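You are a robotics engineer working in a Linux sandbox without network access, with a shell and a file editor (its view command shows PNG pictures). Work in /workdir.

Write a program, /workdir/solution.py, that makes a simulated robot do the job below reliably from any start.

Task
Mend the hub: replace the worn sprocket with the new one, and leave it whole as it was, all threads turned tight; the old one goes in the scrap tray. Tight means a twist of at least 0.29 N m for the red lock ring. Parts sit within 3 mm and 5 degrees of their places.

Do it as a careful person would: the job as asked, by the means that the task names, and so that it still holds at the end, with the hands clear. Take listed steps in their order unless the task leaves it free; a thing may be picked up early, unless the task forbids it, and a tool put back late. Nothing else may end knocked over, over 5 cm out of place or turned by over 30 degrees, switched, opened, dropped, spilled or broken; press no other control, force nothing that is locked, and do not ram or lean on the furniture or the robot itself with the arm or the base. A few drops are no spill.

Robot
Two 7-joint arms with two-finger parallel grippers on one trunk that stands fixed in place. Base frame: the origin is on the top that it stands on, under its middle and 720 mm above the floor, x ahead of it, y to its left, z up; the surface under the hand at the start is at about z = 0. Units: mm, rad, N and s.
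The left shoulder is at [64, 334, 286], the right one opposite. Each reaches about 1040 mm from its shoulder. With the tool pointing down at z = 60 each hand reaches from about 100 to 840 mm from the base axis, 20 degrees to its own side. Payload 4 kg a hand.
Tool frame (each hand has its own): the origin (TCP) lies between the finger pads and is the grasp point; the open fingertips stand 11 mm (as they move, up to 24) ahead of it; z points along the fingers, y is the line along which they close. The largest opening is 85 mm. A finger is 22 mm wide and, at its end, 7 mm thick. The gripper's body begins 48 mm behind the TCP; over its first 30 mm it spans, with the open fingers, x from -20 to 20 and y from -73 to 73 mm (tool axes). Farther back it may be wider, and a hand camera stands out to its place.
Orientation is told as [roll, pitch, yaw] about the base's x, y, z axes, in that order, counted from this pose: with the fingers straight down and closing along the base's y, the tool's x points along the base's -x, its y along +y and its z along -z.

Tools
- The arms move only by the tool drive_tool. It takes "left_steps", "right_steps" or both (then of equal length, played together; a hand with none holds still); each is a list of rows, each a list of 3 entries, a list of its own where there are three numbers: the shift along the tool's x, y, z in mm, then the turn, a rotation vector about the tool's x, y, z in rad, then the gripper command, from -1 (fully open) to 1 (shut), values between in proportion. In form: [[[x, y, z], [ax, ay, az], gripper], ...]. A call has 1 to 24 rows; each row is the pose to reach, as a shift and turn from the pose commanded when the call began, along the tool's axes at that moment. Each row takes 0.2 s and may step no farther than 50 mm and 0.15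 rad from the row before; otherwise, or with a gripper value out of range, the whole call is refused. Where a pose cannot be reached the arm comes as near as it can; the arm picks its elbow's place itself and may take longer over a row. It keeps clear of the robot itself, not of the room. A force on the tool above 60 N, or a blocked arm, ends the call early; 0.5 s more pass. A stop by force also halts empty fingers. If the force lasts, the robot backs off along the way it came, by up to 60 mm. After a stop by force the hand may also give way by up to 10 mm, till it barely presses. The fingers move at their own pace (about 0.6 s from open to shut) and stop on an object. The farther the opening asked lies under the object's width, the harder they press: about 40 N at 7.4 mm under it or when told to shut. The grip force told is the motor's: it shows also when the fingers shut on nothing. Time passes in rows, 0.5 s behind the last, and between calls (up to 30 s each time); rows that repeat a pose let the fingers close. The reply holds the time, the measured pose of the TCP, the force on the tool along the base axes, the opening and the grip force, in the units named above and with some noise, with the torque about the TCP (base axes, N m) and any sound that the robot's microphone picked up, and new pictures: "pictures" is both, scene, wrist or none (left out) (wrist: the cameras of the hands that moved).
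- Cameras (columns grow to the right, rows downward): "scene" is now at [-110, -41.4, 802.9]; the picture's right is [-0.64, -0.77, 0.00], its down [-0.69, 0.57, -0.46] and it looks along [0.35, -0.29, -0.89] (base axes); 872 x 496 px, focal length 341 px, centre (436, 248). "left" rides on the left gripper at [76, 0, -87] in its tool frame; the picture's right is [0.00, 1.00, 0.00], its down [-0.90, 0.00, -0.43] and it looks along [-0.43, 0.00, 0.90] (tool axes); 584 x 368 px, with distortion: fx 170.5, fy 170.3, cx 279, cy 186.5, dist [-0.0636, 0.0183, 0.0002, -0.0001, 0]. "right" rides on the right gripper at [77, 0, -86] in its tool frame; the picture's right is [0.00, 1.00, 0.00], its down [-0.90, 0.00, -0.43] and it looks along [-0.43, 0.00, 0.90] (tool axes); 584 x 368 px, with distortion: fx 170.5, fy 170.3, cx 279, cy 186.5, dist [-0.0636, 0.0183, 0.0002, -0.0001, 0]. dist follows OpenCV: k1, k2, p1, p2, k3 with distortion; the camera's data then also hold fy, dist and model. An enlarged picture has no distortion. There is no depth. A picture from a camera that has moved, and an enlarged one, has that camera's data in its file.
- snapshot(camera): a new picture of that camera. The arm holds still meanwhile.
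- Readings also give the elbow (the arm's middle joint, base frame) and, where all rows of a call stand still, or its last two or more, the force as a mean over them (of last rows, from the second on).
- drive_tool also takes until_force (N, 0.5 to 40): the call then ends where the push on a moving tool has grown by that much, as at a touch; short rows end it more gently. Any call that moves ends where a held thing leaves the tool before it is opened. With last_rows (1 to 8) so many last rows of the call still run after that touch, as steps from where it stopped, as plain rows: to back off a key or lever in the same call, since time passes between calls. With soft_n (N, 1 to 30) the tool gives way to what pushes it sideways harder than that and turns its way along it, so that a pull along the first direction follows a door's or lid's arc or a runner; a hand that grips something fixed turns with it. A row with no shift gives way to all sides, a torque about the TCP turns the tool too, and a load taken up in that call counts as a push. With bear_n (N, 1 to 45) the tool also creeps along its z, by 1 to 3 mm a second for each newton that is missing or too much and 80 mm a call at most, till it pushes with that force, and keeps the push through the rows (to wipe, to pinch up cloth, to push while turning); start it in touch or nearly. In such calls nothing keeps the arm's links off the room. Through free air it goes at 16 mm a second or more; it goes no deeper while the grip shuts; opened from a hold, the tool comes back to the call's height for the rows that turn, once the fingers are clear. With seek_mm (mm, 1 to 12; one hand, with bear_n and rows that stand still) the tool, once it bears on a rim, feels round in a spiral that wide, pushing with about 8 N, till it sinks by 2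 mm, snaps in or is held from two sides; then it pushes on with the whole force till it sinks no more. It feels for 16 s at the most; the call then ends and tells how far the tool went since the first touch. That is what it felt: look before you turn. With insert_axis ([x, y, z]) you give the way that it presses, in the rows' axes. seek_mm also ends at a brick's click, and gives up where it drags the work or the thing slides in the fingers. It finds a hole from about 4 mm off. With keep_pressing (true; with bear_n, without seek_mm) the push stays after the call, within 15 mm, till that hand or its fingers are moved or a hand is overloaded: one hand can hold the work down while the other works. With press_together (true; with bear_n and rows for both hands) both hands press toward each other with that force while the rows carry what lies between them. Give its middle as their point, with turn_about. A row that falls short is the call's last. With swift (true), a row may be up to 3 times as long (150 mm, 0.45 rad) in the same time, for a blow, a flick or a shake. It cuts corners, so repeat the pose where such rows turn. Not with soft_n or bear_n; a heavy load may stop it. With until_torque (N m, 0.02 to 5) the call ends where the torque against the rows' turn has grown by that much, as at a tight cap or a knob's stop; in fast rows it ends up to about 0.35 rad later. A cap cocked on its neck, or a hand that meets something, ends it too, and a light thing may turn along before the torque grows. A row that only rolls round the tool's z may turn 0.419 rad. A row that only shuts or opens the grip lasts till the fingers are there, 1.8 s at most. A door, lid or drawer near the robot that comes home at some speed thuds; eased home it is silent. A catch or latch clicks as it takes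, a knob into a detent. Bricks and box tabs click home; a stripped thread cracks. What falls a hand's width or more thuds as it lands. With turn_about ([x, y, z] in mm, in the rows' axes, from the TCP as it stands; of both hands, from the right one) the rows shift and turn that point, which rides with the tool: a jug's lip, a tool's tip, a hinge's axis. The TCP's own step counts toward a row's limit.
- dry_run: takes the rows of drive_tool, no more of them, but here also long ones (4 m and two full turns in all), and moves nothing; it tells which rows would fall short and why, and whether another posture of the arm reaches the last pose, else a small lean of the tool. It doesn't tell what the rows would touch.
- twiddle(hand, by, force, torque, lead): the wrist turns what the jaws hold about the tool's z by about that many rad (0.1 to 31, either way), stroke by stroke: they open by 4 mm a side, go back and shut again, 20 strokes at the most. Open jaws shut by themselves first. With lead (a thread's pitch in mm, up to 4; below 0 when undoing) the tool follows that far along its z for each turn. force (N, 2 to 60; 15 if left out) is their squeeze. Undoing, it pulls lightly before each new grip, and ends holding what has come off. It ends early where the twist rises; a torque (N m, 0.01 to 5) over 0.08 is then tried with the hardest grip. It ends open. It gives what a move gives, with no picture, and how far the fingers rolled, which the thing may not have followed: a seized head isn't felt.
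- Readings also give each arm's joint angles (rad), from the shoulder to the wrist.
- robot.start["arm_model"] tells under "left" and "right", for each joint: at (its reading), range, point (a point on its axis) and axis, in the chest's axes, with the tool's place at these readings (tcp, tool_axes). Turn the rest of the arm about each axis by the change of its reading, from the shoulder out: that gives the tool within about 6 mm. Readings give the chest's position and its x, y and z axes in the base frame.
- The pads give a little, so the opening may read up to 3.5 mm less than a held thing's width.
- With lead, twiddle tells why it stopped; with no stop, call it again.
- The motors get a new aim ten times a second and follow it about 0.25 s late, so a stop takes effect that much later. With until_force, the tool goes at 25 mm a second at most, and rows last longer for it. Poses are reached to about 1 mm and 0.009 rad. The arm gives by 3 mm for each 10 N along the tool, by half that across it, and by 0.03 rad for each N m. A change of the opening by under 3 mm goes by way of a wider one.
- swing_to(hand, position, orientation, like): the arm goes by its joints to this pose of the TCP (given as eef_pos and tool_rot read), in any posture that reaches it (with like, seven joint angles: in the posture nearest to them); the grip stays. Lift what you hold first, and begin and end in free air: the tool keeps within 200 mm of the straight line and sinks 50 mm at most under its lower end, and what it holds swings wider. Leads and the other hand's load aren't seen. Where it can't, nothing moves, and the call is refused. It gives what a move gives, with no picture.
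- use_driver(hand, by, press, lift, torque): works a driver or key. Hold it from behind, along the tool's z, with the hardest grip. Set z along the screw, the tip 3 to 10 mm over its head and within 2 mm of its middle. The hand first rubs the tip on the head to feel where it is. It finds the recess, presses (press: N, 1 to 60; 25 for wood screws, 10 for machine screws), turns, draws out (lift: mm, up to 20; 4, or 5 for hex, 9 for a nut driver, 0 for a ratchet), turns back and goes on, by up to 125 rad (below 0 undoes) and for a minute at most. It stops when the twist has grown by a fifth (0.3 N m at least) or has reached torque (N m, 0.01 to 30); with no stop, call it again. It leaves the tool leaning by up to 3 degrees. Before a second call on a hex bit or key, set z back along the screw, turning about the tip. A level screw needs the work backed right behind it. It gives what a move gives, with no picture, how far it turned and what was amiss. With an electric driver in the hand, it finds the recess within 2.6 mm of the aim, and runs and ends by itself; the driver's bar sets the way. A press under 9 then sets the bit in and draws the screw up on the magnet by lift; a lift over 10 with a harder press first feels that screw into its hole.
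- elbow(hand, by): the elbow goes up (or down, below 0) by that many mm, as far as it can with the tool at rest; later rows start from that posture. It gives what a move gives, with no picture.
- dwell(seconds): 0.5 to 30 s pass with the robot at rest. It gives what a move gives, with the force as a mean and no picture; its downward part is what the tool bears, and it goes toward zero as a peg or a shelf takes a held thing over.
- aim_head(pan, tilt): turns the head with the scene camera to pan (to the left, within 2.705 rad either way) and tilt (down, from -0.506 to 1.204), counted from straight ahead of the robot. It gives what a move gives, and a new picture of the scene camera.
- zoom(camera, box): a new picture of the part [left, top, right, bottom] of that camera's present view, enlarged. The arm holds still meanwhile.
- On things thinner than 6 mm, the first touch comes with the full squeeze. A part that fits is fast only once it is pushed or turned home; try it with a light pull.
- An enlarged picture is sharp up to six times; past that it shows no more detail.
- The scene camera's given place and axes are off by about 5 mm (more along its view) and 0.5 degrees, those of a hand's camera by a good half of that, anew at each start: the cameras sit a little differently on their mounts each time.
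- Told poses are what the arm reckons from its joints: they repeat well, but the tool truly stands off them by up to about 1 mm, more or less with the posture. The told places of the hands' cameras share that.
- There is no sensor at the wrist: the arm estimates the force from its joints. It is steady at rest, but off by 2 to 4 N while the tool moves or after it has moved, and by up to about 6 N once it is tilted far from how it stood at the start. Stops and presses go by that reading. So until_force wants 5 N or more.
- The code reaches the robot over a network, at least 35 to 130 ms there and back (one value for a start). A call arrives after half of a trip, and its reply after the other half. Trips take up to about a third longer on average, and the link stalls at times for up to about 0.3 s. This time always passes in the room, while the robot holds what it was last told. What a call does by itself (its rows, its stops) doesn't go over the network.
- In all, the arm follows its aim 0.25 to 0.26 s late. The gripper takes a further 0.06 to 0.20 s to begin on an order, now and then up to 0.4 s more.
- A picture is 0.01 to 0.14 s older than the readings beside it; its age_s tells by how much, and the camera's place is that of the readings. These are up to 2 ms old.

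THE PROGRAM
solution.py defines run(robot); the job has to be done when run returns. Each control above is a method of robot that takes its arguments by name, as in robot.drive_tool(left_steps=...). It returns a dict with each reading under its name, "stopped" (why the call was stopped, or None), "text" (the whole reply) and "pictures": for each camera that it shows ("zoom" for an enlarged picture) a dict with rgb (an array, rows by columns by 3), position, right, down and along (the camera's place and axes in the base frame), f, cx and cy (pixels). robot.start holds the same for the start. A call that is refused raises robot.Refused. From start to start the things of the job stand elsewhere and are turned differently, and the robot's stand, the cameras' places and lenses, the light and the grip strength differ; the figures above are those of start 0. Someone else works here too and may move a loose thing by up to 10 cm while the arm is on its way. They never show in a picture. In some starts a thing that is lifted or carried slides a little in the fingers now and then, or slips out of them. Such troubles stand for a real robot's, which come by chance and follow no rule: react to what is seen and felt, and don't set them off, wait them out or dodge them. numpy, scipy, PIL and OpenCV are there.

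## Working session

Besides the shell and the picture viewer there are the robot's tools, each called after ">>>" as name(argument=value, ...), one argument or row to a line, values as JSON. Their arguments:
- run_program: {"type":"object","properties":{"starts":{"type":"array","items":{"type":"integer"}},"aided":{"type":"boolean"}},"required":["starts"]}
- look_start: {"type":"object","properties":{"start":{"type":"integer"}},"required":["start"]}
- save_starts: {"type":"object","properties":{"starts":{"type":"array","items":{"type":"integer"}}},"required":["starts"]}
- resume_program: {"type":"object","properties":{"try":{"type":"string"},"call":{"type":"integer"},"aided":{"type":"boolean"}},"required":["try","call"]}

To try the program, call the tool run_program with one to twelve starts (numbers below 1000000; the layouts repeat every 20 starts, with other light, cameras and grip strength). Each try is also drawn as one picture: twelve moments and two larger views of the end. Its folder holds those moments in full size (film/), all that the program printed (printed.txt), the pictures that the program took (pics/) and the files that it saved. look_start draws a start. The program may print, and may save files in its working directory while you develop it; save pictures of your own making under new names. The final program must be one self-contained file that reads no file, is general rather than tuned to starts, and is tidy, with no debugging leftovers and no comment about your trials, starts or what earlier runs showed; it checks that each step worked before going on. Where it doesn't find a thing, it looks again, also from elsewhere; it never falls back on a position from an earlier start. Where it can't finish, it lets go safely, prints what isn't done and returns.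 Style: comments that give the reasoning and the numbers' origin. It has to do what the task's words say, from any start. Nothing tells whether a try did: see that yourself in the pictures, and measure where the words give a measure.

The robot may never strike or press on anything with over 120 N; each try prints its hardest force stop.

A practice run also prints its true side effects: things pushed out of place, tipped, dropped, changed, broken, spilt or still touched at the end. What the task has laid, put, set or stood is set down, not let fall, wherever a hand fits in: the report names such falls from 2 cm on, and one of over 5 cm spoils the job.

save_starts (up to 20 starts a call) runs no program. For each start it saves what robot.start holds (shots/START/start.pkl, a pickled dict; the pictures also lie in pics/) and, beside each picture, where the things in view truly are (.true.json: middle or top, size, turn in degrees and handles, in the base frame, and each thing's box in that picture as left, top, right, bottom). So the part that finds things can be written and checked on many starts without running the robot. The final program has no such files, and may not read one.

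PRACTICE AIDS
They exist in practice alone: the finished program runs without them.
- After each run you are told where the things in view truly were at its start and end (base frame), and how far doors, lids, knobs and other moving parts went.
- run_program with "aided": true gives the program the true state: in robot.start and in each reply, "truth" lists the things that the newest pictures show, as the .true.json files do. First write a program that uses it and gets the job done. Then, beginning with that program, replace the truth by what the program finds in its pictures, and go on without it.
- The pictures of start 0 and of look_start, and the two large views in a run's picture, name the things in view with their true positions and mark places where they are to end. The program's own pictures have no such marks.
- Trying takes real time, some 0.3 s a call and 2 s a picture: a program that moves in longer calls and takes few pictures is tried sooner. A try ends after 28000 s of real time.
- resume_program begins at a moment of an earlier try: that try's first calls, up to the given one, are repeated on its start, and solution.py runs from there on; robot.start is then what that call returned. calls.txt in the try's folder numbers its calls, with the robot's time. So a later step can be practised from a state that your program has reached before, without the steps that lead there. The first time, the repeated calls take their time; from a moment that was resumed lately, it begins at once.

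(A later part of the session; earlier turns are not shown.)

>>> run_program(
  starts=[280,281,282,283,284,285,286,287,288,289,294,295],
)

```text
start 280: the program ran to its end; ended at 401 s after 250 calls; force stops 0; side effects: none; picture: runs/031_start280/film.png
truly, at the start (base frame, mm): new sprocket middle [184.0, 47.0, 21.0], turned -129.0 degrees; black chain guard middle [260.0, -100.0, 67.0], turned -90.0 degrees; red lock ring middle [260.0, -100.0, 79.0], turned -90.0 degrees; worn sprocket middle [260.0, -100.0, 60.0], turned -90.0 degrees; scrap tray top [290.0, -330.0, 4.0], turned -90.0 degrees; leaflet middle [669.0, -184.0, 133.0], turned -101.0 degrees; scrap tray middle [290.0, -330.0, 13.0], turned -90.0 degrees
truly, at the end (base frame, mm): new sprocket middle [260.0, -100.0, 60.0], turned -150.0 degrees; black chain guard middle [260.0, -100.0, 67.0], turned -90.0 degrees; red lock ring middle [260.0, -100.0, 79.0], turned -35.0 degrees; worn sprocket middle [293.0, -328.0, 6.0], turned -20.0 degrees; scrap tray top [290.0, -330.0, 4.0], turned -90.0 degrees
trouble at 256 s: stopped in row 8 (left hand): the held thing left the tool; the commanded pose is now the measured one
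The hub is mended; its lock ring bore a twist of 0.66 N m.
time 401

start 281: the program ran to its end; ended at 453 s after 264 calls; force stops 0; side effects: none; picture: runs/031_start281/film.png
truly, at the start (base frame, mm): new sprocket middle [789.0, 250.0, 21.0], turned -158.0 degrees; black chain guard middle [600.0, 140.0, 67.0], turned 180.0 degrees; red lock ring middle [600.0, 140.0, 79.0], turned 180.0 degrees; worn sprocket middle [600.0, 140.0, 60.0], turned 180.0 degrees; scrap tray top [370.0, 110.0, 4.0], turned 180.0 degrees; scrap tray middle [370.0, 110.0, 13.0], turned 180.0 degrees; leaflet middle [564.0, -268.0, 133.0], turned -169.0 degrees
truly, at the end (base frame, mm): new sprocket middle [600.0, 140.0, 60.0], turned -60.0 degrees; black chain guard middle [600.0, 140.0, 67.0], turned -180.0 degrees; red lock ring middle [600.0, 140.0, 79.0], turned -126.0 degrees; worn sprocket middle [369.0, 114.0, 6.0], turned 140.0 degrees; scrap tray top [370.0, 110.0, 4.0], turned 180.0 degrees
trouble at 214 s: stopped in row 11 (left hand): the held thing left the tool; the commanded pose is now the measured one
trouble at 308 s: stopped in row 8 (left hand): the held thing left the tool; the commanded pose is now the measured one
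The hub is mended; its lock ring bore a twist of 0.70 N m.
time 453

start 282: the program ran to its end; ended at 408 s after 244 calls; force stops 0; side effects: none; picture: runs/031_start282/film.png
truly, at the start (base frame, mm): new sprocket middle [190.0, 85.0, 21.0], turned -77.0 degrees; black chain guard middle [210.0, -150.0, 67.0], turned -90.0 degrees; red lock ring middle [210.0, -150.0, 79.0], turned -90.0 degrees; worn sprocket middle [210.0, -150.0, 60.0], turned -90.0 degrees; scrap tray top [240.0, -380.0, 4.0], turned -90.0 degrees; leaflet middle [598.0, -260.0, 133.0], turned -74.0 degrees; scrap tray middle [240.0, -380.0, 13.0], turned -90.0 degrees
truly, at the end (base frame, mm): new sprocket middle [210.0, -150.0, 60.0], turned -30.0 degrees; black chain guard middle [210.0, -150.0, 67.0], turned -90.0 degrees; red lock ring middle [210.0, -150.0, 79.0], turned -38.0 degrees; worn sprocket middle [242.0, -379.0, 6.0], turned -20.0 degrees; scrap tray top [240.0, -380.0, 4.0], turned -90.0 degrees
The hub is mended; its lock ring bore a twist of 0.66 N m.
time 408

start 283: the program ran to its end; ended at 421 s after 245 calls; force stops 0; side effects: none; picture: runs/031_start283/film.png
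truly, at the start (base frame, mm): new sprocket middle [341.0, 149.0, 21.0], turned -63.0 degrees; black chain guard middle [210.0, 50.0, 67.0], turned -90.0 degrees; red lock ring middle [210.0, 50.0, 79.0], turned -90.0 degrees; worn sprocket middle [210.0, 50.0, 60.0], turned -90.0 degrees; scrap tray top [240.0, -180.0, 4.0], turned -90.0 degrees; leaflet middle [616.0, -10.0, 133.0], turned -77.0 degrees; sprocket rest middle [341.0, 149.0, 10.0], turned -63.0 degrees; scrap tray middle [240.0, -180.0, 13.0], turned -90.0 degrees
truly, at the end (base frame, mm): new sprocket middle [210.0, 50.0, 60.0], turned -90.0 degrees; black chain guard middle [210.0, 50.0, 67.0], turned -90.0 degrees; red lock ring middle [210.0, 50.0, 79.0], turned -38.0 degrees; worn sprocket middle [241.0, -181.0, 6.0], turned -80.0 degrees; scrap tray top [240.0, -180.0, 4.0], turned -90.0 degrees
The hub is mended; its lock ring bore a twist of 0.66 N m.
time 421

start 284: the program ran to its end; ended at 460 s after 241 calls; force stops 0; side effects: none; picture: runs/031_start284/film.png
truly, at the start (base frame, mm): new sprocket middle [347.0, 142.0, 21.0], turned -93.0 degrees; black chain guard middle [260.0, 0.0, 67.0], turned -90.0 degrees; red lock ring middle [260.0, 0.0, 79.0], turned -90.0 degrees; worn sprocket middle [260.0, 0.0, 60.0], turned -90.0 degrees; scrap tray top [290.0, -230.0, 4.0], turned -90.0 degrees; leaflet middle [552.0, 122.0, 133.0], turned -93.0 degrees; sprocket rest middle [347.0, 142.0, 10.0], turned -93.0 degrees; scrap tray middle [290.0, -230.0, 13.0], turned -90.0 degrees
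truly, at the end (base frame, mm): new sprocket middle [260.0, 0.0, 60.0], turned -90.0 degrees; black chain guard middle [260.0, 0.0, 67.0], turned -90.0 degrees; red lock ring middle [260.0, 0.0, 79.0], turned -4.0 degrees; worn sprocket middle [288.0, -227.0, 6.0], turned -140.0 degrees; scrap tray top [290.0, -230.0, 4.0], turned -90.0 degrees
The hub is mended; its lock ring bore a twist of 0.66 N m.
time 460

start 285: the program ran to its end; ended at 471 s after 254 calls; force stops 0; side effects: none; picture: runs/031_start285/film.png
truly, at the start (base frame, mm): new sprocket middle [374.0, 547.0, 21.0], turned -156.0 degrees; black chain guard middle [290.0, 347.0, 67.0], turned -135.0 degrees; red lock ring middle [290.0, 347.0, 79.0], turned -135.0 degrees; worn sprocket middle [290.0, 347.0, 60.0], turned -135.0 degrees; scrap tray top [148.0, 163.0, 4.0], turned -135.0 degrees; sprocket rest middle [374.0, 547.0, 10.0], turned -156.0 degrees; leaflet middle [539.0, 255.0, 133.0], turned -134.0 degrees; scrap tray middle [148.0, 163.0, 13.0], turned -135.0 degrees
truly, at the end (base frame, mm): new sprocket middle [290.0, 347.0, 60.0], turned 165.0 degrees; black chain guard middle [290.0, 346.0, 67.0], turned -135.0 degrees; red lock ring middle [290.0, 347.0, 79.0], turned -110.0 degrees; worn sprocket middle [148.0, 162.0, 6.0], turned -100.0 degrees; scrap tray top [148.0, 163.0, 4.0], turned -135.0 degrees
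trouble at 107 s: stopped in row 3 (left hand): the held thing left the tool; the commanded pose is now the measured one
The hub is mended; its lock ring bore a twist of 0.65 N m.
time 471

start 286: the program ran to its end; ended at 375 s after 239 calls; force stops 0; side effects: none; picture: runs/031_start286/film.png
truly, at the start (base frame, mm): new sprocket middle [842.0, 30.0, 21.0], turned 164.0 degrees; black chain guard middle [600.0, 140.0, 67.0], turned 180.0 degrees; red lock ring middle [600.0, 140.0, 79.0], turned 180.0 degrees; worn sprocket middle [600.0, 140.0, 60.0], turned 180.0 degrees; scrap tray top [370.0, 110.0, 4.0], turned 180.0 degrees; leaflet middle [680.0, -265.0, 133.0], turned -169.0 degrees; scrap tray middle [370.0, 110.0, 13.0], turned 180.0 degrees
truly, at the end (base frame, mm): new sprocket middle [600.0, 140.0, 60.0], turned -120.0 degrees; black chain guard middle [600.0, 140.0, 67.0], turned 180.0 degrees; red lock ring middle [600.0, 140.0, 79.0], turned -124.0 degrees; worn sprocket middle [368.0, 108.0, 6.0], turned 161.0 degrees; scrap tray top [370.0, 110.0, 4.0], turned 180.0 degrees
The hub is mended; its lock ring bore a twist of 0.70 N m.
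time 375

start 287: the program ran to its end; ended at 394 s after 252 calls; force stops 0; side effects: none; picture: runs/031_start287/film.png
truly, at the start (base frame, mm): new sprocket middle [729.0, 106.0, 21.0], turned 160.0 degrees; black chain guard middle [500.0, 90.0, 67.0], turned 180.0 degrees; red lock ring middle [500.0, 90.0, 79.0], turned 180.0 degrees; worn sprocket middle [500.0, 90.0, 60.0], turned 180.0 degrees; scrap tray top [270.0, 60.0, 4.0], turned 180.0 degrees; leaflet middle [548.0, -189.0, 133.0], turned -169.0 degrees; scrap tray middle [270.0, 60.0, 13.0], turned 180.0 degrees
truly, at the end (base frame, mm): new sprocket middle [500.0, 90.0, 60.0], turned 120.0 degrees; black chain guard middle [500.0, 90.0, 67.0], turned 180.0 degrees; red lock ring middle [500.0, 90.0, 79.0], turned -128.0 degrees; worn sprocket middle [273.0, 57.0, 6.0], turned -180.0 degrees; scrap tray top [270.0, 60.0, 4.0], turned 180.0 degrees
trouble at 167 s: stopped in row 9 (left hand): the held thing left the tool; the commanded pose is now the measured one
The hub is mended; its lock ring bore a twist of 0.68 N m.
time 394

start 288: the program ran to its end; ended at 393 s after 225 calls; force stops 0; side effects: none; picture: runs/031_start288/film.png
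truly, at the start (base frame, mm): new sprocket middle [182.0, 92.0, 21.0], turned -115.0 degrees; black chain guard middle [260.0, -100.0, 67.0], turned -90.0 degrees; red lock ring middle [260.0, -100.0, 79.0], turned -90.0 degrees; worn sprocket middle [260.0, -100.0, 60.0], turned -90.0 degrees; scrap tray top [290.0, -330.0, 4.0], turned -90.0 degrees; scrap tray middle [290.0, -330.0, 13.0], turned -90.0 degrees; leaflet middle [648.0, -177.0, 133.0], turned -96.0 degrees
truly, at the end (base frame, mm): new sprocket middle [260.0, -100.0, 60.0], turned -90.0 degrees; black chain guard middle [260.0, -100.0, 67.0], turned -90.0 degrees; red lock ring middle [260.0, -100.0, 79.0], turned -23.0 degrees; worn sprocket middle [294.0, -328.0, 6.0], turned -20.0 degrees; scrap tray top [290.0, -330.0, 4.0], turned -90.0 degrees
The hub is mended; its lock ring bore a twist of 0.72 N m.
time 393

start 289: the program ran to its end; ended at 440 s after 254 calls; force stops 0; side effects: none; picture: runs/031_start289/film.png
truly, at the start (base frame, mm): new sprocket middle [692.0, 169.0, 21.0], turned -144.0 degrees; black chain guard middle [550.0, 90.0, 67.0], turned 180.0 degrees; red lock ring middle [550.0, 90.0, 79.0], turned 180.0 degrees; worn sprocket middle [550.0, 90.0, 60.0], turned 180.0 degrees; scrap tray top [320.0, 60.0, 4.0], turned 180.0 degrees; scrap tray middle [320.0, 60.0, 13.0], turned 180.0 degrees; leaflet middle [558.0, -237.0, 133.0], turned -167.0 degrees; sprocket rest middle [692.0, 169.0, 10.0], turned -144.0 degrees
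truly, at the end (base frame, mm): new sprocket middle [550.0, 90.0, 60.0], turned 180.0 degrees; black chain guard middle [550.0, 90.0, 67.0], turned 180.0 degrees; red lock ring middle [550.0, 90.0, 79.0], turned -126.0 degrees; worn sprocket middle [322.0, 58.0, 6.0], turned 120.0 degrees; scrap tray top [320.0, 60.0, 4.0], turned 180.0 degrees
trouble at 219 s: stopped in row 8 (left hand): the held thing left the tool; the commanded pose is now the measured one
trouble at 298 s: stopped in row 8 (left hand): the held thing left the tool; the commanded pose is now the measured one
The hub is mended; its lock ring bore a twist of 0.67 N m.
time 440

start 294: the program ran to its end; ended at 428 s after 255 calls; force stops 0; side effects: none; picture: runs/031_start294/film.png
truly, at the start (base frame, mm): new sprocket middle [325.0, 97.0, 21.0], turned -64.0 degrees; black chain guard middle [260.0, -100.0, 67.0], turned -90.0 degrees; red lock ring middle [260.0, -100.0, 79.0], turned -90.0 degrees; worn sprocket middle [260.0, -100.0, 60.0], turned -90.0 degrees; scrap tray top [290.0, -330.0, 4.0], turned -90.0 degrees; leaflet middle [595.0, -155.0, 133.0], turned -102.0 degrees; sprocket rest middle [325.0, 97.0, 10.0], turned -64.0 degrees; scrap tray middle [290.0, -330.0, 13.0], turned -90.0 degrees
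truly, at the end (base frame, mm): new sprocket middle [260.0, -100.0, 60.0], turned -90.0 degrees; black chain guard middle [260.0, -100.0, 67.0], turned -90.0 degrees; red lock ring middle [260.0, -100.0, 79.0], turned -29.0 degrees; worn sprocket middle [289.0, -327.0, 6.0], turned -100.0 degrees; scrap tray top [290.0, -330.0, 4.0], turned -90.0 degrees
trouble at 274 s: the fingers missed the lock ring
The hub is mended; its lock ring bore a twist of 0.73 N m.
time 428

start 295: the program ran to its end; ended at 457 s after 262 calls; force stops 0; side effects: none; picture: runs/031_start295/film.png
truly, at the start (base frame, mm): new sprocket middle [332.0, 159.0, 21.0], turned -77.0 degrees; black chain guard middle [260.0, -100.0, 67.0], turned -90.0 degrees; red lock ring middle [260.0, -100.0, 79.0], turned -90.0 degrees; worn sprocket middle [260.0, -100.0, 60.0], turned -90.0 degrees; scrap tray top [290.0, -330.0, 4.0], turned -90.0 degrees; leaflet middle [599.0, -163.0, 133.0], turned -85.0 degrees; scrap tray middle [290.0, -330.0, 13.0], turned -90.0 degrees; sprocket rest middle [332.0, 159.0, 10.0], turned -77.0 degrees
truly, at the end (base frame, mm): new sprocket middle [260.0, -100.0, 60.0], turned -150.0 degrees; black chain guard middle [260.0, -100.0, 67.0], turned -90.0 degrees; red lock ring middle [260.0, -100.0, 79.0], turned -33.0 degrees; worn sprocket middle [290.0, -328.0, 6.0], turned -100.0 degrees; scrap tray top [290.0, -330.0, 4.0], turned -90.0 degrees
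trouble at 220 s: stopped in row 1 (left hand): the held thing left the tool; the commanded pose is now the measured one
The hub is mended; its lock ring bore a twist of 0.66 N m.
time 457
```

```bash
cd /workdir/runs; n=$(grep -n "TROUBLE" 031_start294/log.txt | head -1 | cut -d: -f1); sed -n "$((n-20)),$((n+16))p" 031_start294/log.txt | cut -c1-220; grep -c "TRAVEL FAILED\|REFUSED" 031*/log.txt; grep -h "^down" 031*/log.txt | awk '{print $NF}' | sort -n | awk '{a[NR]=$1} END{print NR, a[1], a[int(NR/2)], a[int(NR*0.9)], a[NR]}'; grep -h "sound\|hear" 031*/log.txt | sed 's/.*\[\x27/[/' | cut -c1-100 | sort | uniq -c | sort -rn | head
```

```text
  fit chain guard [ 258.5 -101.9   71.1] yaw 30.4 tilt [-0.1 -0.1] share 0.83 rival 0.60
measure left chain guard [ 258.5 -101.9   71. ] yaw 30.4 tilt [0. 0.] 
STEP screw the lock ring on tight
take lock ring left [458.  225.4  25. ] yaw 30.0 tilt [0. 0.] 0.0 1
travel [458.03 225.36 260.  ] (0, True, 260.0) [ 0.26  0.42  0.    1.85  0.    0.88 -0.78]
   #161 258.3 drive 3 l [283.9, -87.4, 261.0] [-0.003, 0.523, 0.527] F [-0.6, 1.2, 1.3] Tz 0.03 w 83.2 0.1   
   #162 266.3 swing 0 l [457.7, 225.0, 259.7] [0.002, 0.0, -2.62] F [-0.5, 0.9, 0.5] Tz -0.06 w 83.2 0.0 [ 0.28  0.29  0.04  1.67 -0.01  1.18 -0.76]  
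   #163 267.4 drive 3 l [458.0, 225.4, 159.9] [-0.002, -0.002, -2.618] F [-0.2, 2.3, 1.3] Tz -0.07 w 83.2 0.0   
   #164 268.6 drive 2 l [458.2, 226.3, 160.2] [0.0, -0.002, -2.618] F [-0.1, 1.4, 1.4] Tz -0.14 w 66.4 0.1   
   #165 zoom left
  fit lock ring [457.3 224.   14.3] yaw -0.2 tilt [-0.2  0.1] share 0.56 rival 0.00
measure left lock ring [457.8 224.3  16. ] yaw -0.2 tilt [0. 0.] 
   #166 270.1 drive 4 l [457.7, 225.0, 54.9] [-0.002, -0.002, -2.618] F [1.0, 0.8, 0.9] Tz -0.07 w 66.4 0.0   
   #167 zoom left
  fit lock ring [464.8 251.7  15.1] yaw -0.0 tilt [0.5 0.7] share 0.48 rival 0.00
measure left lock ring [465.2 251.8  16. ] yaw -0.0 tilt [0. 0.] 
   #168 271.4 drive 3 l [464.9, 252.8, 38.9] [0.0, -0.002, -2.618] F [-0.7, -0.4, -0.7] Tz -0.03 w 66.4 0.1   
   #169 272.7 drive 4 l [465.0, 252.3, 25.3] [0.0, -0.002, -2.618] F [-0.3, 1.8, 1.5] Tz -0.02 w 66.4 0.1   
   #170 274.3 drive 2 l [465.1, 252.3, 25.3] [0.0, -0.002, -2.618] F [0.1, 1.6, 1.7] Tz -0.02 w 0.0 21.8   
width lock ring 0.0
TROUBLE the fingers missed the lock ring
   #171 276.1 drive 2 l [465.1, 252.3, 25.3] [0.0, -0.002, -2.618] F [0.7, 1.6, 1.1] Tz -0.02 w 79.2 0.1   
   #172 282.0 drive 14 l [465.5, 252.4, 160.5] [0.0, -0.002, -2.618] F [0.7, 2.0, 0.7] Tz -0.08 w 79.2 0.1 [ 0.19  0.42  0.01  1.84 -0.    0.88 -0.7 ]  
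   #173 282.8 drive 1 l [465.6, 252.4, 160.3] [0.0, -0.002, -2.618] F [-0.5, 1.7, 0.2] Tz -0.07 w 79.2 0.2   
   #174 zoom left
  fit lock ring [465.2 251.8  16. ] yaw 0.0 tilt [0. 0.] share 0.00 rival 0.00
   #175 snapshot left
   #176 zoom left
  fit lock ring [482.4 319.1  13.4] yaw 0.4 tilt [ 1.3 -0.2] share 0.68 rival 0.00
measure left lock ring [483.  318.8  16. ] yaw 0.4 tilt [0. 0.] 
take lock ring left [483.  318.8  25. ] yaw -150.0 tilt [0. 0.] 0.0 1
travel [482.98 318.81 160.  ] (0, True, 160.0) [0.03 0.44 0.   1.81 0.   0.89 2.59]
   #177 293.9 swing 0 l [482.6, 318.9, 159.8] [-0.003, 0.0, 0.529] F [-1.2, 2.2, 0.0] Tz 0.03 w 79.2 0.1 [-0.02  0.44 -0.05  1.81  0.03  0.89  2.57]  
   #178 294.6 drive 1 l [483.7, 318.9, 159.9] [-0.004, 0.0, 0.52] F [-0.5, 0.1, 1.1] Tz -0.01 w 79.2 0.1   
   #179 295.8 drive 2 l [483.7, 318.8, 159.8] [0.006, -0.004, 0.52] F [0.4, 1.0, 1.0] Tz -0.02 w 65.9 0.1   
   #180 zoom left
  fit lock ring [484.3 318.5  14.2] yaw 0.0 tilt [0.3 0.1] share 0.64 rival 0.00
031_start280/log.txt:0
031_start281/log.txt:0
031_start282/log.txt:0
031_start283/log.txt:0
031_start284/log.txt:0
031_start285/log.txt:0
031_start286/log.txt:0
031_start287/log.txt:0
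031_start288/log.txt:0
031_start289/log.txt:0
031_start294/log.txt:0
031_start295/log.txt:0
77 -1.4 0.4 4.5 14.4
```

>>> run_program(
  starts=[290,291,292,293,296,297,298,299,302,303,304,305],
)

```text
start 290: the program ran to its end; ended at 426 s after 234 calls; force stops 0; side effects: none; picture: runs/032_start290/film.png
truly, at the start (base frame, mm): new sprocket middle [801.0, 177.0, 21.0], turned 148.0 degrees; black chain guard middle [550.0, 140.0, 67.0], turned 180.0 degrees; red lock ring middle [550.0, 140.0, 79.0], turned 180.0 degrees; worn sprocket middle [550.0, 140.0, 60.0], turned 180.0 degrees; scrap tray top [320.0, 110.0, 4.0], turned 180.0 degrees; leaflet middle [677.0, -246.0, 133.0], turned 161.0 degrees; scrap tray middle [320.0, 110.0, 13.0], turned 180.0 degrees
truly, at the end (base frame, mm): new sprocket middle [550.0, 140.0, 60.0], turned 180.0 degrees; black chain guard middle [550.0, 140.0, 67.0], turned 180.0 degrees; red lock ring middle [550.0, 140.0, 79.0], turned -127.0 degrees; worn sprocket middle [318.0, 106.0, 6.0], turned 160.0 degrees; scrap tray top [320.0, 110.0, 4.0], turned 180.0 degrees
The hub is mended; its lock ring bore a twist of 0.65 N m.
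time 426

start 291: the program ran to its end; ended at 471 s after 247 calls; force stops 0; side effects: none; picture: runs/032_start291/film.png
truly, at the start (base frame, mm): new sprocket middle [773.0, 43.0, 21.0], turned -151.0 degrees; black chain guard middle [600.0, 90.0, 67.0], turned -180.0 degrees; red lock ring middle [600.0, 90.0, 79.0], turned -180.0 degrees; worn sprocket middle [600.0, 90.0, 60.0], turned -180.0 degrees; scrap tray top [370.0, 60.0, 4.0], turned -180.0 degrees; leaflet middle [556.0, -303.0, 133.0], turned -172.0 degrees; scrap tray middle [370.0, 60.0, 13.0], turned -180.0 degrees
truly, at the end (base frame, mm): new sprocket middle [600.0, 90.0, 60.0], turned -120.0 degrees; black chain guard middle [600.0, 90.0, 67.0], turned 180.0 degrees; red lock ring middle [600.0, 90.0, 79.0], turned -126.0 degrees; worn sprocket middle [367.0, 56.0, 6.0], turned 140.0 degrees; scrap tray top [370.0, 60.0, 4.0], turned -180.0 degrees
trouble at 270 s: the chain guard has been moved
The hub is mended; its lock ring bore a twist of 0.69 N m.
time 471

start 292: the program ran to its end; ended at 491 s after 283 calls; force stops 0; side effects: none; picture: runs/032_start292/film.png
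truly, at the start (base frame, mm): new sprocket middle [162.0, 81.0, 21.0], turned -104.0 degrees; black chain guard middle [210.0, -150.0, 67.0], turned -90.0 degrees; red lock ring middle [210.0, -150.0, 79.0], turned -90.0 degrees; worn sprocket middle [210.0, -150.0, 60.0], turned -90.0 degrees; scrap tray top [240.0, -380.0, 4.0], turned -90.0 degrees; leaflet middle [532.0, -246.0, 133.0], turned -97.0 degrees; scrap tray middle [240.0, -380.0, 13.0], turned -90.0 degrees; sprocket rest middle [162.0, 81.0, 10.0], turned -104.0 degrees
truly, at the end (base frame, mm): new sprocket middle [210.0, -150.0, 60.0], turned -90.0 degrees; black chain guard middle [210.0, -150.0, 67.0], turned -90.0 degrees; red lock ring middle [210.0, -150.0, 79.0], turned -25.0 degrees; worn sprocket middle [238.0, -377.0, 6.0], turned -20.0 degrees; scrap tray top [240.0, -380.0, 4.0], turned -90.0 degrees
trouble at 189 s: stopped in row 9 (left hand): the held thing left the tool; the commanded pose is now the measured one
trouble at 214 s: stopped in row 9 (left hand): the held thing left the tool; the commanded pose is now the measured one
trouble at 344 s: the lock ring has been moved
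The hub is mended; its lock ring bore a twist of 0.69 N m.
time 491

start 293: the program ran to its end; ended at 374 s after 230 calls; force stops 0; side effects: none; picture: runs/032_start293/film.png
truly, at the start (base frame, mm): new sprocket middle [778.0, 76.0, 21.0], turned -152.0 degrees; black chain guard middle [550.0, 140.0, 67.0], turned 180.0 degrees; red lock ring middle [550.0, 140.0, 79.0], turned 180.0 degrees; worn sprocket middle [550.0, 140.0, 60.0], turned 180.0 degrees; scrap tray top [320.0, 110.0, 4.0], turned 180.0 degrees; leaflet middle [650.0, -186.0, 133.0], turned 176.0 degrees; scrap tray middle [320.0, 110.0, 13.0], turned 180.0 degrees
truly, at the end (base frame, mm): new sprocket middle [550.0, 140.0, 60.0], turned -180.0 degrees; black chain guard middle [550.0, 140.0, 67.0], turned 180.0 degrees; red lock ring middle [550.0, 140.0, 79.0], turned -123.0 degrees; worn sprocket middle [323.0, 109.0, 6.0], turned 120.0 degrees; scrap tray top [320.0, 110.0, 4.0], turned 180.0 degrees
The hub is mended; its lock ring bore a twist of 0.66 N m.
time 374

start 296: the program ran to its end; ended at 458 s after 250 calls; force stops 0; side effects: none; picture: runs/032_start296/film.png
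truly, at the start (base frame, mm): new sprocket middle [802.0, -28.0, 21.0], turned 164.0 degrees; black chain guard middle [600.0, 90.0, 67.0], turned 180.0 degrees; red lock ring middle [600.0, 90.0, 79.0], turned 180.0 degrees; worn sprocket middle [600.0, 90.0, 60.0], turned 180.0 degrees; scrap tray top [370.0, 60.0, 4.0], turned 180.0 degrees; scrap tray middle [370.0, 60.0, 13.0], turned 180.0 degrees
truly, at the end (base frame, mm): new sprocket middle [600.0, 89.0, 60.0], turned -180.0 degrees; black chain guard middle [600.0, 89.0, 67.0], turned 180.0 degrees; red lock ring middle [600.0, 90.0, 79.0], turned -126.0 degrees; worn sprocket middle [369.0, 58.0, 6.0], turned 140.0 degrees; scrap tray top [370.0, 60.0, 4.0], turned 180.0 degrees
trouble at 265 s: stopped in row 9 (left hand): the held thing left the tool; the commanded pose is now the measured one
The hub is mended; its lock ring bore a twist of 0.88 N m.
time 458

start 297: the program ran to its end; ended at 404 s after 248 calls; force stops 0; side effects: none; picture: runs/032_start297/film.png
truly, at the start (base frame, mm): new sprocket middle [744.0, 194.0, 21.0], turned -148.0 degrees; black chain guard middle [600.0, 140.0, 67.0], turned 180.0 degrees; red lock ring middle [600.0, 140.0, 79.0], turned 180.0 degrees; worn sprocket middle [600.0, 140.0, 60.0], turned 180.0 degrees; scrap tray top [370.0, 110.0, 4.0], turned 180.0 degrees; scrap tray middle [370.0, 110.0, 13.0], turned 180.0 degrees
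truly, at the end (base frame, mm): new sprocket middle [600.0, 140.0, 60.0], turned -120.0 degrees; black chain guard middle [600.0, 140.0, 67.0], turned 180.0 degrees; red lock ring middle [600.0, 140.0, 79.0], turned -127.0 degrees; worn sprocket middle [367.0, 114.0, 6.0], turned 140.0 degrees; scrap tray top [370.0, 110.0, 4.0], turned 180.0 degrees
trouble at 226 s: the chain guard has been moved
The hub is mended; its lock ring bore a twist of 0.78 N m.
time 404

start 298: the program ran to its end; ended at 441 s after 251 calls; force stops 0; side effects: none; picture: runs/032_start298/film.png
truly, at the start (base frame, mm): new sprocket middle [147.0, 125.0, 21.0], turned -103.0 degrees; black chain guard middle [210.0, -50.0, 67.0], turned -90.0 degrees; red lock ring middle [210.0, -50.0, 79.0], turned -90.0 degrees; worn sprocket middle [210.0, -50.0, 60.0], turned -90.0 degrees; scrap tray top [240.0, -280.0, 4.0], turned -90.0 degrees; leaflet middle [546.0, -120.0, 133.0], turned -104.0 degrees; scrap tray middle [240.0, -280.0, 13.0], turned -90.0 degrees
truly, at the end (base frame, mm): new sprocket middle [210.0, -50.0, 60.0], turned -90.0 degrees; black chain guard middle [210.0, -50.0, 67.0], turned -90.0 degrees; red lock ring middle [210.0, -50.0, 79.0], turned -34.0 degrees; worn sprocket middle [240.0, -277.0, 6.0], turned -20.0 degrees; scrap tray top [240.0, -280.0, 4.0], turned -90.0 degrees
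trouble at 244 s: stopped in row 9 (left hand): the held thing left the tool; the commanded pose is now the measured one
The hub is mended; its lock ring bore a twist of 0.65 N m.
time 440

start 299: the program ran to its end; ended at 419 s after 248 calls; force stops 0; side effects: none; picture: runs/032_start299/film.png
truly, at the start (base frame, mm): new sprocket middle [340.0, 144.0, 21.0], turned -56.0 degrees; black chain guard middle [260.0, -100.0, 67.0], turned -90.0 degrees; red lock ring middle [260.0, -100.0, 79.0], turned -90.0 degrees; worn sprocket middle [260.0, -100.0, 60.0], turned -90.0 degrees; scrap tray top [290.0, -330.0, 4.0], turned -90.0 degrees; leaflet middle [601.0, -212.0, 133.0], turned -94.0 degrees; scrap tray middle [290.0, -330.0, 13.0], turned -90.0 degrees; sprocket rest middle [340.0, 144.0, 10.0], turned -56.0 degrees
truly, at the end (base frame, mm): new sprocket middle [260.0, -100.0, 60.0], turned -30.0 degrees; black chain guard middle [260.0, -100.0, 67.0], turned -90.0 degrees; red lock ring middle [260.0, -100.0, 79.0], turned -36.0 degrees; worn sprocket middle [287.0, -328.0, 6.0], turned -20.0 degrees; scrap tray top [290.0, -330.0, 4.0], turned -90.0 degrees
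The hub is mended; its lock ring bore a twist of 0.66 N m.
time 420

start 302: the program ran to its end; ended at 579 s after 332 calls; force stops 0; side effects: none; picture: runs/032_start302/film.png
truly, at the start (base frame, mm): new sprocket middle [190.0, 85.0, 21.0], turned -77.0 degrees; black chain guard middle [210.0, -150.0, 67.0], turned -90.0 degrees; red lock ring middle [210.0, -150.0, 79.0], turned -90.0 degrees; worn sprocket middle [210.0, -150.0, 60.0], turned -90.0 degrees; scrap tray top [240.0, -380.0, 4.0], turned -90.0 degrees; leaflet middle [598.0, -260.0, 133.0], turned -74.0 degrees; scrap tray middle [240.0, -380.0, 13.0], turned -90.0 degrees
truly, at the end (base frame, mm): new sprocket middle [210.0, -150.0, 60.0], turned -90.0 degrees; black chain guard middle [210.0, -150.0, 67.0], turned -90.0 degrees; red lock ring middle [210.0, -150.0, 79.0], turned -35.0 degrees; worn sprocket middle [242.0, -377.0, 6.0], turned -60.0 degrees; scrap tray top [240.0, -380.0, 4.0], turned -90.0 degrees
trouble at 186 s: stopped in row 9 (left hand): the held thing left the tool; the commanded pose is now the measured one
trouble at 213 s: the worn sprocket cannot be brought to the tray in this grip
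trouble at 273 s: the worn sprocket cannot be brought to the tray in this grip
trouble at 389 s: stopped in row 11 (left hand): the held thing left the tool; the commanded pose is now the measured one
The hub is mended; its lock ring bore a twist of 0.67 N m.
time 579

start 303: the program ran to its end; ended at 414 s after 236 calls; force stops 0; side effects: none; picture: runs/032_start303/film.png
truly, at the start (base frame, mm): new sprocket middle [341.0, 149.0, 21.0], turned -63.0 degrees; black chain guard middle [210.0, 50.0, 67.0], turned -90.0 degrees; red lock ring middle [210.0, 50.0, 79.0], turned -90.0 degrees; worn sprocket middle [210.0, 50.0, 60.0], turned -90.0 degrees; scrap tray top [240.0, -180.0, 4.0], turned -90.0 degrees; leaflet middle [616.0, -10.0, 133.0], turned -77.0 degrees; sprocket rest middle [341.0, 149.0, 10.0], turned -63.0 degrees; scrap tray middle [240.0, -180.0, 13.0], turned -90.0 degrees
truly, at the end (base frame, mm): new sprocket middle [210.0, 50.0, 60.0], turned -90.0 degrees; black chain guard middle [210.0, 50.0, 67.0], turned -90.0 degrees; red lock ring middle [210.0, 50.0, 79.0], turned -30.0 degrees; worn sprocket middle [242.0, -177.0, 6.0], turned -81.0 degrees; scrap tray top [240.0, -180.0, 4.0], turned -90.0 degrees
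The hub is mended; its lock ring bore a twist of 0.69 N m.
time 414

start 304: the program ran to its end; ended at 453 s after 238 calls; force stops 0; side effects: none; picture: runs/032_start304/film.png
truly, at the start (base frame, mm): new sprocket middle [347.0, 142.0, 21.0], turned -93.0 degrees; black chain guard middle [260.0, 0.0, 67.0], turned -90.0 degrees; red lock ring middle [260.0, 0.0, 79.0], turned -90.0 degrees; worn sprocket middle [260.0, 0.0, 60.0], turned -90.0 degrees; scrap tray top [290.0, -230.0, 4.0], turned -90.0 degrees; leaflet middle [552.0, 122.0, 133.0], turned -93.0 degrees; sprocket rest middle [347.0, 142.0, 10.0], turned -93.0 degrees; scrap tray middle [290.0, -230.0, 13.0], turned -90.0 degrees
truly, at the end (base frame, mm): new sprocket middle [260.0, 0.0, 60.0], turned -90.0 degrees; black chain guard middle [260.0, 0.0, 67.0], turned -90.0 degrees; red lock ring middle [260.0, 0.0, 79.0], turned -36.0 degrees; worn sprocket middle [287.0, -227.0, 6.0], turned -140.0 degrees; scrap tray top [290.0, -230.0, 4.0], turned -90.0 degrees
The hub is mended; its lock ring bore a twist of 0.68 N m.
time 452

start 305: the program ran to its end; ended at 510 s after 261 calls; force stops 0; side effects: none; picture: runs/032_start305/film.png
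truly, at the start (base frame, mm): new sprocket middle [374.0, 547.0, 21.0], turned -156.0 degrees; black chain guard middle [290.0, 346.0, 67.0], turned -135.0 degrees; red lock ring middle [290.0, 346.0, 79.0], turned -135.0 degrees; worn sprocket middle [290.0, 346.0, 60.0], turned -135.0 degrees; scrap tray top [148.0, 163.0, 4.0], turned -135.0 degrees; sprocket rest middle [374.0, 547.0, 10.0], turned -156.0 degrees; leaflet middle [539.0, 255.0, 133.0], turned -134.0 degrees; scrap tray middle [148.0, 163.0, 13.0], turned -135.0 degrees
truly, at the end (base frame, mm): new sprocket middle [290.0, 346.0, 60.0], turned 165.0 degrees; black chain guard middle [290.0, 346.0, 67.0], turned -135.0 degrees; red lock ring middle [290.0, 346.0, 79.0], turned 173.0 degrees; worn sprocket middle [149.0, 158.0, 6.0], turned -100.0 degrees; scrap tray top [149.0, 163.0, 4.0], turned -135.0 degrees
trouble at 245 s: stopped in row 9 (right hand): the held thing left the tool; the commanded pose is now the measured one
The hub is mended; its lock ring bore a twist of 0.72 N m.
time 510
```

```bash
cd /workdir/runs; n=$(grep -n "TROUBLE" 032_start302/log.txt | head -1 | cut -d: -f1); sed -n "$((n-3)),$((n+150))p" 032_start302/log.txt | grep -v "  fit\|zoom" | cut -c1-235 | head -120
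```

```text
load worn sprocket [ 210.  -150.3  102.4] yaw 29.7 tilt [-0.3  0.2] slid [ 0.1  -0.44  0.34 -0.21 -0.08  0.27] 
   #99 186.4 drive 22 l [245.6, -224.3, 118.8] [0.002, 0.531, -0.14] F [-0.8, -0.7, 2.0] Tz -0.19 w 0.0 22.4 [ 1.03  1.08 -0.03  0.81 -0.38  1.6   2.3 ] stopped in row 9 (left hand): the held thing left the tool; the commanded pose is 
TROUBLE stopped in row 9 (left hand): the held thing left the tool; the commanded pose is now the measured one
   #100 187.9 drive 2 l [245.5, -224.4, 118.8] [0.002, 0.529, -0.141] F [-0.8, -0.5, 1.9] Tz -0.15 w 80.0 0.1   
   #101 190.2 drive 5 l [245.6, -224.6, 160.4] [0.0, 0.529, -0.141] F [-0.5, -0.4, 1.2] Tz 0.0 w 80.0 0.1   
   #102 191.0 drive 1 l [245.7, -224.6, 159.9] [0.002, 0.529, -0.141] F [-0.2, -0.6, 1.2] Tz -0.03 w 80.0 0.1   
   #104 snapshot left
measure left worn sprocket [ 224.9 -212.8   47.3] yaw 39.2 tilt [  6.  -34.5] 
take worn sprocket left [ 220.2 -201.1   75.7] yaw -75.5 tilt [1.3 8.2] 0.5 1
travel [ 220.2  -201.05  160.  ] (0, True, 160.0) [ 1.54  0.84  0.5   1.14 -0.3   1.36  0.23]
   #106 206.2 swing 0 l [220.1, -200.8, 159.9] [-0.058, -0.131, 1.82] F [1.1, 0.5, 0.4] Tz -0.04 w 80.0 0.1 [ 1.55  0.83  0.5   1.16 -0.29  1.36  0.24]  
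   #107 207.1 drive 1 l [220.1, -200.9, 160.1] [-0.058, -0.131, 1.829] F [0.6, 0.8, 0.7] Tz -0.08 w 80.0 0.2   
   #108 208.1 drive 2 l [220.1, -200.8, 160.0] [-0.058, -0.131, 1.829] F [0.7, 0.5, 0.5] Tz -0.08 w 80.0 0.1   
measure left worn sprocket [ 224.7 -213.7   48.7] yaw 39.1 tilt [  4.4 -33.5] 
   #110 209.3 drive 2 l [219.6, -201.3, 106.7] [-0.077, -0.108, 1.817] F [0.4, -0.2, -0.8] Tz 0.06 w 80.0 0.0   
measure left worn sprocket [ 224.8 -213.8   48.9] yaw 39.7 tilt [  5.4 -32.8] 
   #112 210.6 drive 2 l [220.3, -201.2, 84.1] [-0.059, -0.096, 1.829] F [0.9, -0.8, -0.2] Tz 0.03 w 80.0 0.1   
   #113 211.8 drive 3 l [219.8, -201.2, 77.1] [-0.059, -0.096, 1.829] F [1.2, -1.0, 0.6] Tz 0.03 w 80.0 0.0   
   #114 213.2 drive 2 l [220.3, -201.9, 77.5] [-0.059, -0.098, 1.829] F [3.1, -1.6, 2.6] Tz -0.03 w 68.0 27.3   
width worn sprocket 68.0
TROUBLE the worn sprocket cannot be brought to the tray in this grip
way bench [602.2 301.    4. ] yaw 20.0 tilt [0. 0.] 1.6537718309020357
   #116 220.4 drive 24 l [220.7, -193.7, 99.5] [-0.021, 0.236, 1.78] F [1.6, 0.3, -0.5] Tz -0.03 w 68.0 27.8 [ 1.52  0.66  0.38  1.72 -0.43  0.59  0.45]  
   #117 225.0 drive 20 l [220.3, -187.6, 118.3] [0.0, 0.518, 1.753] F [1.2, -1.2, -0.8] Tz -0.16 w 68.0 27.8 [ 1.18  0.54 -0.06  2.01 -0.61  0.1   0.76]  
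load worn sprocket [ 223.6 -213.4   98.4] yaw 39.7 tilt [ 1.9 -5.8] slid [-0.5   1.37 -3.77  5.71 -2.03 -0.3 ] 
   #119 230.9 drive 24 l [489.0, 174.2, 61.2] [-0.021, 0.623, 1.51] F [0.2, -0.4, -0.3] Tz -0.04 w 68.0 27.7 [-0.61  0.99 -0.88  1.88  0.16  0.52  1.49]  
   #120 233.6 drive 10 l [604.9, 330.2, 61.5] [-0.018, 0.623, 1.403] F [-0.4, -2.2, -0.4] Tz 0.0 w 68.0 27.7 [-0.69  1.19 -0.88  1.24  0.24  1.14  1.78]  
load worn sprocket [599.5 302.3  44.5] yaw 20.4 tilt [-0.2 -0.4] slid [-0.1  -0.56  0.11  0.24 -0.29  0.07] 
   #122 234.9 drive 1 l [605.5, 330.5, 52.0] [-0.014, 0.628, 1.405] F [-0.1, -1.1, -0.6] Tz -0.06 w 68.0 27.4   
   #123 238.3 drive 14 l [605.7, 330.3, 20.9] [-0.016, 0.628, 1.403] F [0.5, -1.9, 2.5] Tz -0.2 w 68.0 27.6 [-0.69  1.26 -0.86  1.23  0.26  1.09  1.81]  
down [600.2 302.3   4.1] yaw 20.3 tilt [-0.1 -0.1] over goal 0.1
   #124 240.5 drive 2 l [605.6, 330.4, 20.9] [-0.016, 0.628, 1.405] F [1.4, -1.9, -0.2] Tz -0.25 w 79.6 0.0   
   #125 241.9 drive 4 l [605.6, 330.6, 36.6] [-0.016, 0.628, 1.403] F [1.4, -2.1, 0.4] Tz -0.25 w 79.6 0.1   
   #126 243.0 drive 2 l [605.1, 330.9, 81.6] [-0.016, 0.628, 1.405] F [0.6, -1.2, 1.3] Tz -0.16 w 79.6 0.0   
   #127 244.0 drive 2 l [605.7, 330.3, 81.3] [-0.016, 0.628, 1.405] F [0.3, -1.0, 1.4] Tz -0.13 w 79.6 0.0   
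   #128 247.8 drive 8 l [605.4, 330.2, 160.9] [-0.016, 0.628, 1.405] F [0.4, -1.4, 0.3] Tz -0.09 w 79.6 0.0   
   #129 248.6 drive 1 l [605.3, 330.3, 160.6] [-0.016, 0.628, 1.405] F [0.4, -1.2, 0.3] Tz -0.09 w 79.6 0.1   
measure left worn sprocket [600.4 303.1   4. ] yaw 20.4 tilt [0. 0.] 
take worn sprocket left [595.9 276.1  18.9] yaw 80.4 tilt [ 4.8 28.2] 0.5 1
travel [595.87 276.1  260.  ] (0, True, 260.0) [ 0.66  0.79  0.5   1.39  0.19  1.09 -1.78]
   #131 254.2 drive 3 l [605.8, 329.9, 260.4] [-0.016, 0.628, 1.405] F [-0.1, -1.6, 0.4] Tz -0.13 w 79.6 0.0   
   #132 264.7 swing 0 l [596.3, 276.2, 259.4] [0.0, 0.523, -1.745] F [0.7, 1.2, 0.3] Tz 0.03 w 79.6 0.1 [ 0.64  0.66  0.49  1.26  0.24  1.32 -1.7 ]  
   #133 265.9 drive 3 l [595.6, 276.4, 160.1] [-0.002, 0.525, -1.735] F [1.2, 0.8, 2.0] Tz 0.15 w 79.6 0.1   
   #134 267.0 drive 2 l [595.4, 276.4, 160.4] [-0.002, 0.523, -1.737] F [1.0, 0.3, 1.6] Tz 0.12 w 79.6 0.1   
measure left worn sprocket [600.4 303.4   4. ] yaw 20.4 tilt [0. 0.] 
   #136 268.7 drive 4 l [595.5, 276.9, 49.3] [-0.002, 0.525, -1.737] F [0.3, 0.9, 2.5] Tz 0.02 w 79.6 0.0   
measure left worn sprocket [600.7 303.1   4. ] yaw 20.4 tilt [0. 0.] 
   #138 269.9 drive 2 l [596.1, 276.3, 27.6] [-0.002, 0.524, -1.737] F [0.6, 1.0, 2.9] Tz 0.11 w 79.6 0.1   
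   #139 270.9 drive 2 l [595.9, 276.3, 20.1] [-0.002, 0.524, -1.737] F [0.0, 0.9, 1.7] Tz 0.08 w 79.6 0.1   
   #140 273.0 drive 2 l [595.9, 275.6, 21.2] [0.007, 0.524, -1.728] F [0.1, -0.6, 4.2] Tz 0.07 w 68.0 28.1   
width worn sprocket 68.0
TROUBLE the worn sprocket cannot be brought to the tray in this grip
way bench [302.2 261.    4. ] yaw 40.0 tilt [0. 0.] 1.2002889745354333
   #142 277.1 drive 9 l [595.1, 275.7, 61.8] [0.003, 0.522, -1.729] F [-0.4, 0.2, -1.5] Tz 0.04 w 68.0 27.7 [ 0.65  0.92  0.48  1.48  0.18  0.9  -1.86]  
load worn sprocket [599.1 301.8  44.9] yaw 20.6 tilt [0.6 0. ] slid [-1.15 -1.05  0.36  0.18  0.38  0.15] 
   #144 282.7 drive 22 l [306.6, 233.3, 61.7] [0.017, 0.527, -1.382] F [0.3, 0.3, 0.3] Tz 0.03 w 68.0 27.0 [ 1.14  0.7   0.56  2.13  0.03  0.77 -2.4 ]  
load worn sprocket [301.3 259.3  45.7] yaw 40.1 tilt [-1.7 -1.9] slid [-0.43  0.31  0.76  0.25 -2.37  0.02] 
   #146 284.0 drive 1 l [307.9, 233.7, 51.5] [-0.023, 0.496, -1.396] F [1.0, 1.0, 0.8] Tz 0.18 w 68.0 27.3   
   #147 287.6 drive 14 l [307.8, 233.8, 22.3] [-0.014, 0.499, -1.393] F [1.1, -0.6, 1.2] Tz 0.1 w 68.0 27.3 [ 1.07  0.79  0.5   2.14 -0.03  0.66 -2.35] stopped in row 14 (left hand): the force on the tool changed by as much as was aske
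down [302.1 259.3   5.6] yaw 40.4 tilt [-0.5 -0. ] over goal 1.6
   #148 288.8 drive 2 l [307.4, 233.9, 22.4] [-0.023, 0.499, -1.398] F [0.5, -0.7, 1.5] Tz 0.02 w 79.6 0.0   
   #149 290.2 drive 4 l [307.7, 234.3, 40.1] [-0.021, 0.499, -1.398] F [0.7, -0.2, 0.6] Tz -0.04 w 79.6 0.1   
   #150 291.2 drive 2 l [308.1, 234.4, 85.8] [-0.021, 0.497, -1.398] F [1.5, 1.2, 2.3] Tz 0.14 w 79.6 0.0   
   #151 292.2 drive 2 l [308.1, 234.3, 84.9] [-0.022, 0.499, -1.398] F [1.6, 1.0, 1.8] Tz 0.08 w 79.6 0.1   
   #152 295.8 drive 8 l [308.7, 233.3, 159.8] [-0.021, 0.499, -1.398] F [-0.7, 0.5, 0.5] Tz -0.1 w 79.6 0.0   
travel [258.98 157.24 479.83] (0, True, 160.0) [ 0.26 -0.1  -0.39  1.39 -0.04  1.84  2.49]
   #153 310.5 swing 0 l [259.6, 157.4, 479.8] [-0.005, 0.0, 0.003] F [-0.2, 0.6, -0.1] Tz -0.07 w 79.6 0.0 [ 0.32 -0.09 -0.33  1.38 -0.04  1.84  2.48]  
   #154 311.4 drive 1 l [258.2, 157.1, 479.8] [0.002, -0.005, -0.005] F [0.2, 0.7, -0.3] Tz -0.09 w 79.6 0.1   
   #155 snapshot scene
measure scene worn sprocket [301.9 255.4   4. ] yaw 40.7 tilt [0. 0.] 
take worn sprocket left [322.6 273.3  18.9] yaw -139.3 tilt [-21.7 -18.7] -0.5 1
travel [322.62 273.27 160.  ] (0, True, 160.0) [-0.48  0.48 -0.5   2.   -0.13  1.12  2.5 ]
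   #157 315.2 swing 0 l [322.8, 273.3, 160.3] [0.0, 0.522, 0.71] F [-0.7, -2.0, 0.8] Tz -0.13 w 79.6 0.1 [-0.48  0.49 -0.5   1.98 -0.12  1.12  2.49]  
   #158 316.0 drive 1 l [322.7, 273.1, 160.0] [0.0, 0.524, 0.71] F [-0.6, -2.0, 0.8] Tz -0.16 w 79.6 0.0   
   #159 317.0 drive 2 l [322.7, 273.1, 160.0] [0.0, 0.524, 0.71] F [-0.7, -2.1, 1.0] Tz -0.15 w 79.6 0.0   
measure left worn sprocket [301.7 258.6   4. ] yaw 40.4 tilt [0. 0.] 
   #161 318.6 drive 4 l [321.6, 276.0, 48.1] [0.0, 0.527, 0.711] F [-0.7, -1.3, 0.8] Tz 0.05 w 79.6 0.1   
measure left worn sprocket [301.4 258.4   4. ] yaw 40.4 tilt [0. 0.] 
   #163 319.9 drive 2 l [321.5, 275.9, 26.7] [0.002, 0.527, 0.702] F [0.6, -1.6, 1.5] Tz -0.08 w 79.6 0.0   
   #164 320.9 drive 2 l [321.1, 275.9, 19.8] [0.0, 0.527, 0.702] F [1.1, -1.8, 0.6] Tz -0.13 w 79.6 0.1   
   #165 322.3 drive 2 l [321.8, 275.8, 20.6] [-0.002, 0.526, 0.7] F [0.6, -2.4, 2.4] Tz -0.22 w 68.0 27.3   
width worn sprocket 68.0
way tray [ 237.7 -375.9    8. ] yaw 60.0 tilt [0. 0.] 0.05138596915000728
   #167 324.8 drive 9 l [321.7, 275.2, 60.3] [-0.004, 0.524, 0.7] F [0.1, -2.3, -1.2] Tz -0.3 w 68.0 28.0 [-0.45  0.73 -0.46  2.06 -0.02  0.83  2.49]  
load worn sprocket [300.9 258.2  44.4] yaw 40.2 tilt [-0.1  0.1] slid [-0.12  0.58  0.71 -0.    0.09 -0.21] 
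   #169 330.8 drive 24 l [273.0, -162.4, 118.1] [-0.003, 0.522, 0.937] F [-0.7, -0.5, 0.1] Tz -0.01 w 68.0 27.8 [ 0.59  0.73 -0.45  1.7  -0.35  0.63  1.56]  
   #170 333.8 drive 11 l [250.9, -352.6, 59.9] [-0.005, 0.524, 1.045] F [0.5, -1.4, -0.3] Tz -0.14 w 68.0 27.7 [ 0.99  1.03 -0.27  1.19 -0.33  0.67  1.23]  
load worn sprocket [ 237.  -375.5   45.8] yaw 60.0 tilt [-1.3 -1.9] slid [ 0.08  0.21  1.86 -0.07 -2.24 -0.  ] 
measure left scrap tray [ 241.1 -376.9   25. ] yaw -0.3 tilt [0. 0.] 
   #173 335.6 drive 1 l [255.0, -353.7, 48.1] [-0.002, 0.564, 1.046] F [0.5, -2.4, -0.9] Tz -0.15 w 68.0 28.0   
   #174 338.9 drive 12 l [254.7, -354.5, 23.7] [-0.002, 0.565, 1.045] F [0.2, -1.8, 1.7] Tz 0.08 w 68.0 27.0 [ 0.94  1.1  -0.33  1.2  -0.34  0.59  1.31] stopped in row 12 (left hand): the force on the tool changed by as much as was ask
down [ 240.4 -377.9   10.7] yaw 59.9 tilt [-0.   0.1] over goal 2.7
   #175 340.1 drive 2 l [254.7, -353.1, 23.7] [-0.002, 0.565, 1.045] F [0.0, -1.4, 0.9] Tz 0.12 w 79.6 0.0   
   #176 341.3 drive 3 l [254.4, -353.0, 41.7] [-0.002, 0.565, 1.045] F [0.3, -1.6, 1.6] Tz -0.1 w 79.6 0.0   
   #177 342.3 drive 2 l [254.8, -353.1, 86.3] [-0.002, 0.564, 1.046] F [0.2, -2.1, 1.5] Tz -0.17 w 79.6 0.1   
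measure left worn sprocket [ 240.2 -377.4    8. ] yaw 59.9 tilt [0. 0.] 
STEP bring the new sprocket to the hub
take new sprocket left [216.1  74.5  37.9] yaw 162.7 tilt [-27.3   8.5] -0.5 1
travel [216.12  74.55 160.  ] (0, True, 160.0) [ 0.44  0.56 -0.5   1.85 -0.04  1.22  2.54]
   #179 343.6 drive 2 l [254.1, -353.0, 160.5] [0.0, 0.566, 1.047] F [0.1, -1.6, 0.8] Tz -0.12 w 79.6 0.1   
   #180 348.3 swing 0 l [216.0, 75.1, 160.3] [0.005, 0.525, -0.299] F [-0.2, -1.3, 1.4] Tz -0.14 w 79.6 0.0 [ 0.42  0.58 -0.53  1.83 -0.02  1.23  2.52]  
   #181 349.1 drive 1 l [216.4, 74.7, 159.9] [-0.007, 0.52, -0.304] F [-0.9, -0.8, 1.1] Tz -0.12 w 79.6 0.0   
   #182 350.1 drive 2 l [216.4, 74.5, 159.9] [-0.007, 0.52, -0.304] F [-0.8, -0.7, 1.2] Tz -0.12 w 79.6 0.0   
measure left new sprocket [189.2  84.9  23. ] yaw 42.4 tilt [0. 0.] 
   #184 351.7 drive 4 l [214.3, 75.8, 67.3] [-0.005, 0.525, -0.312] F [-0.1, 0.2, 0.1] Tz 0.09 w 79.6 0.0   
measure left new sprocket [189.3  84.7  23. ] yaw 42.4 tilt [0. 0.] 
   #186 352.9 drive 2 l [215.0, 75.5, 44.2] [-0.007, 0.525, -0.313] F [0.3, -0.7, 1.4] Tz 0.07 w 79.6 0.1   
   #187 353.9 drive 2 l [215.3, 75.5, 37.4] [-0.007, 0.524, -0.313] F [0.6, -0.1, 1.1] Tz 0.08 w 79.6 0.0   
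   #188 355.6 drive 2 l [215.2, 75.5, 38.9] [-0.002, 0.526, -0.311] F [0.5, -0.6, 3.7] Tz -0.1 w 68.0 27.6   
width new sprocket 68.0
way hub [ 209.2 -149.9   62. ] yaw 29.7 tilt [0. 0.] 0.10045335275892053
   #190 357.3 drive 5 l [215.5, 74.8, 59.1] [-0.002, 0.523, -0.311] F [0.1, -0.7, -0.1] Tz -0.14 w 68.0 27.3   
```

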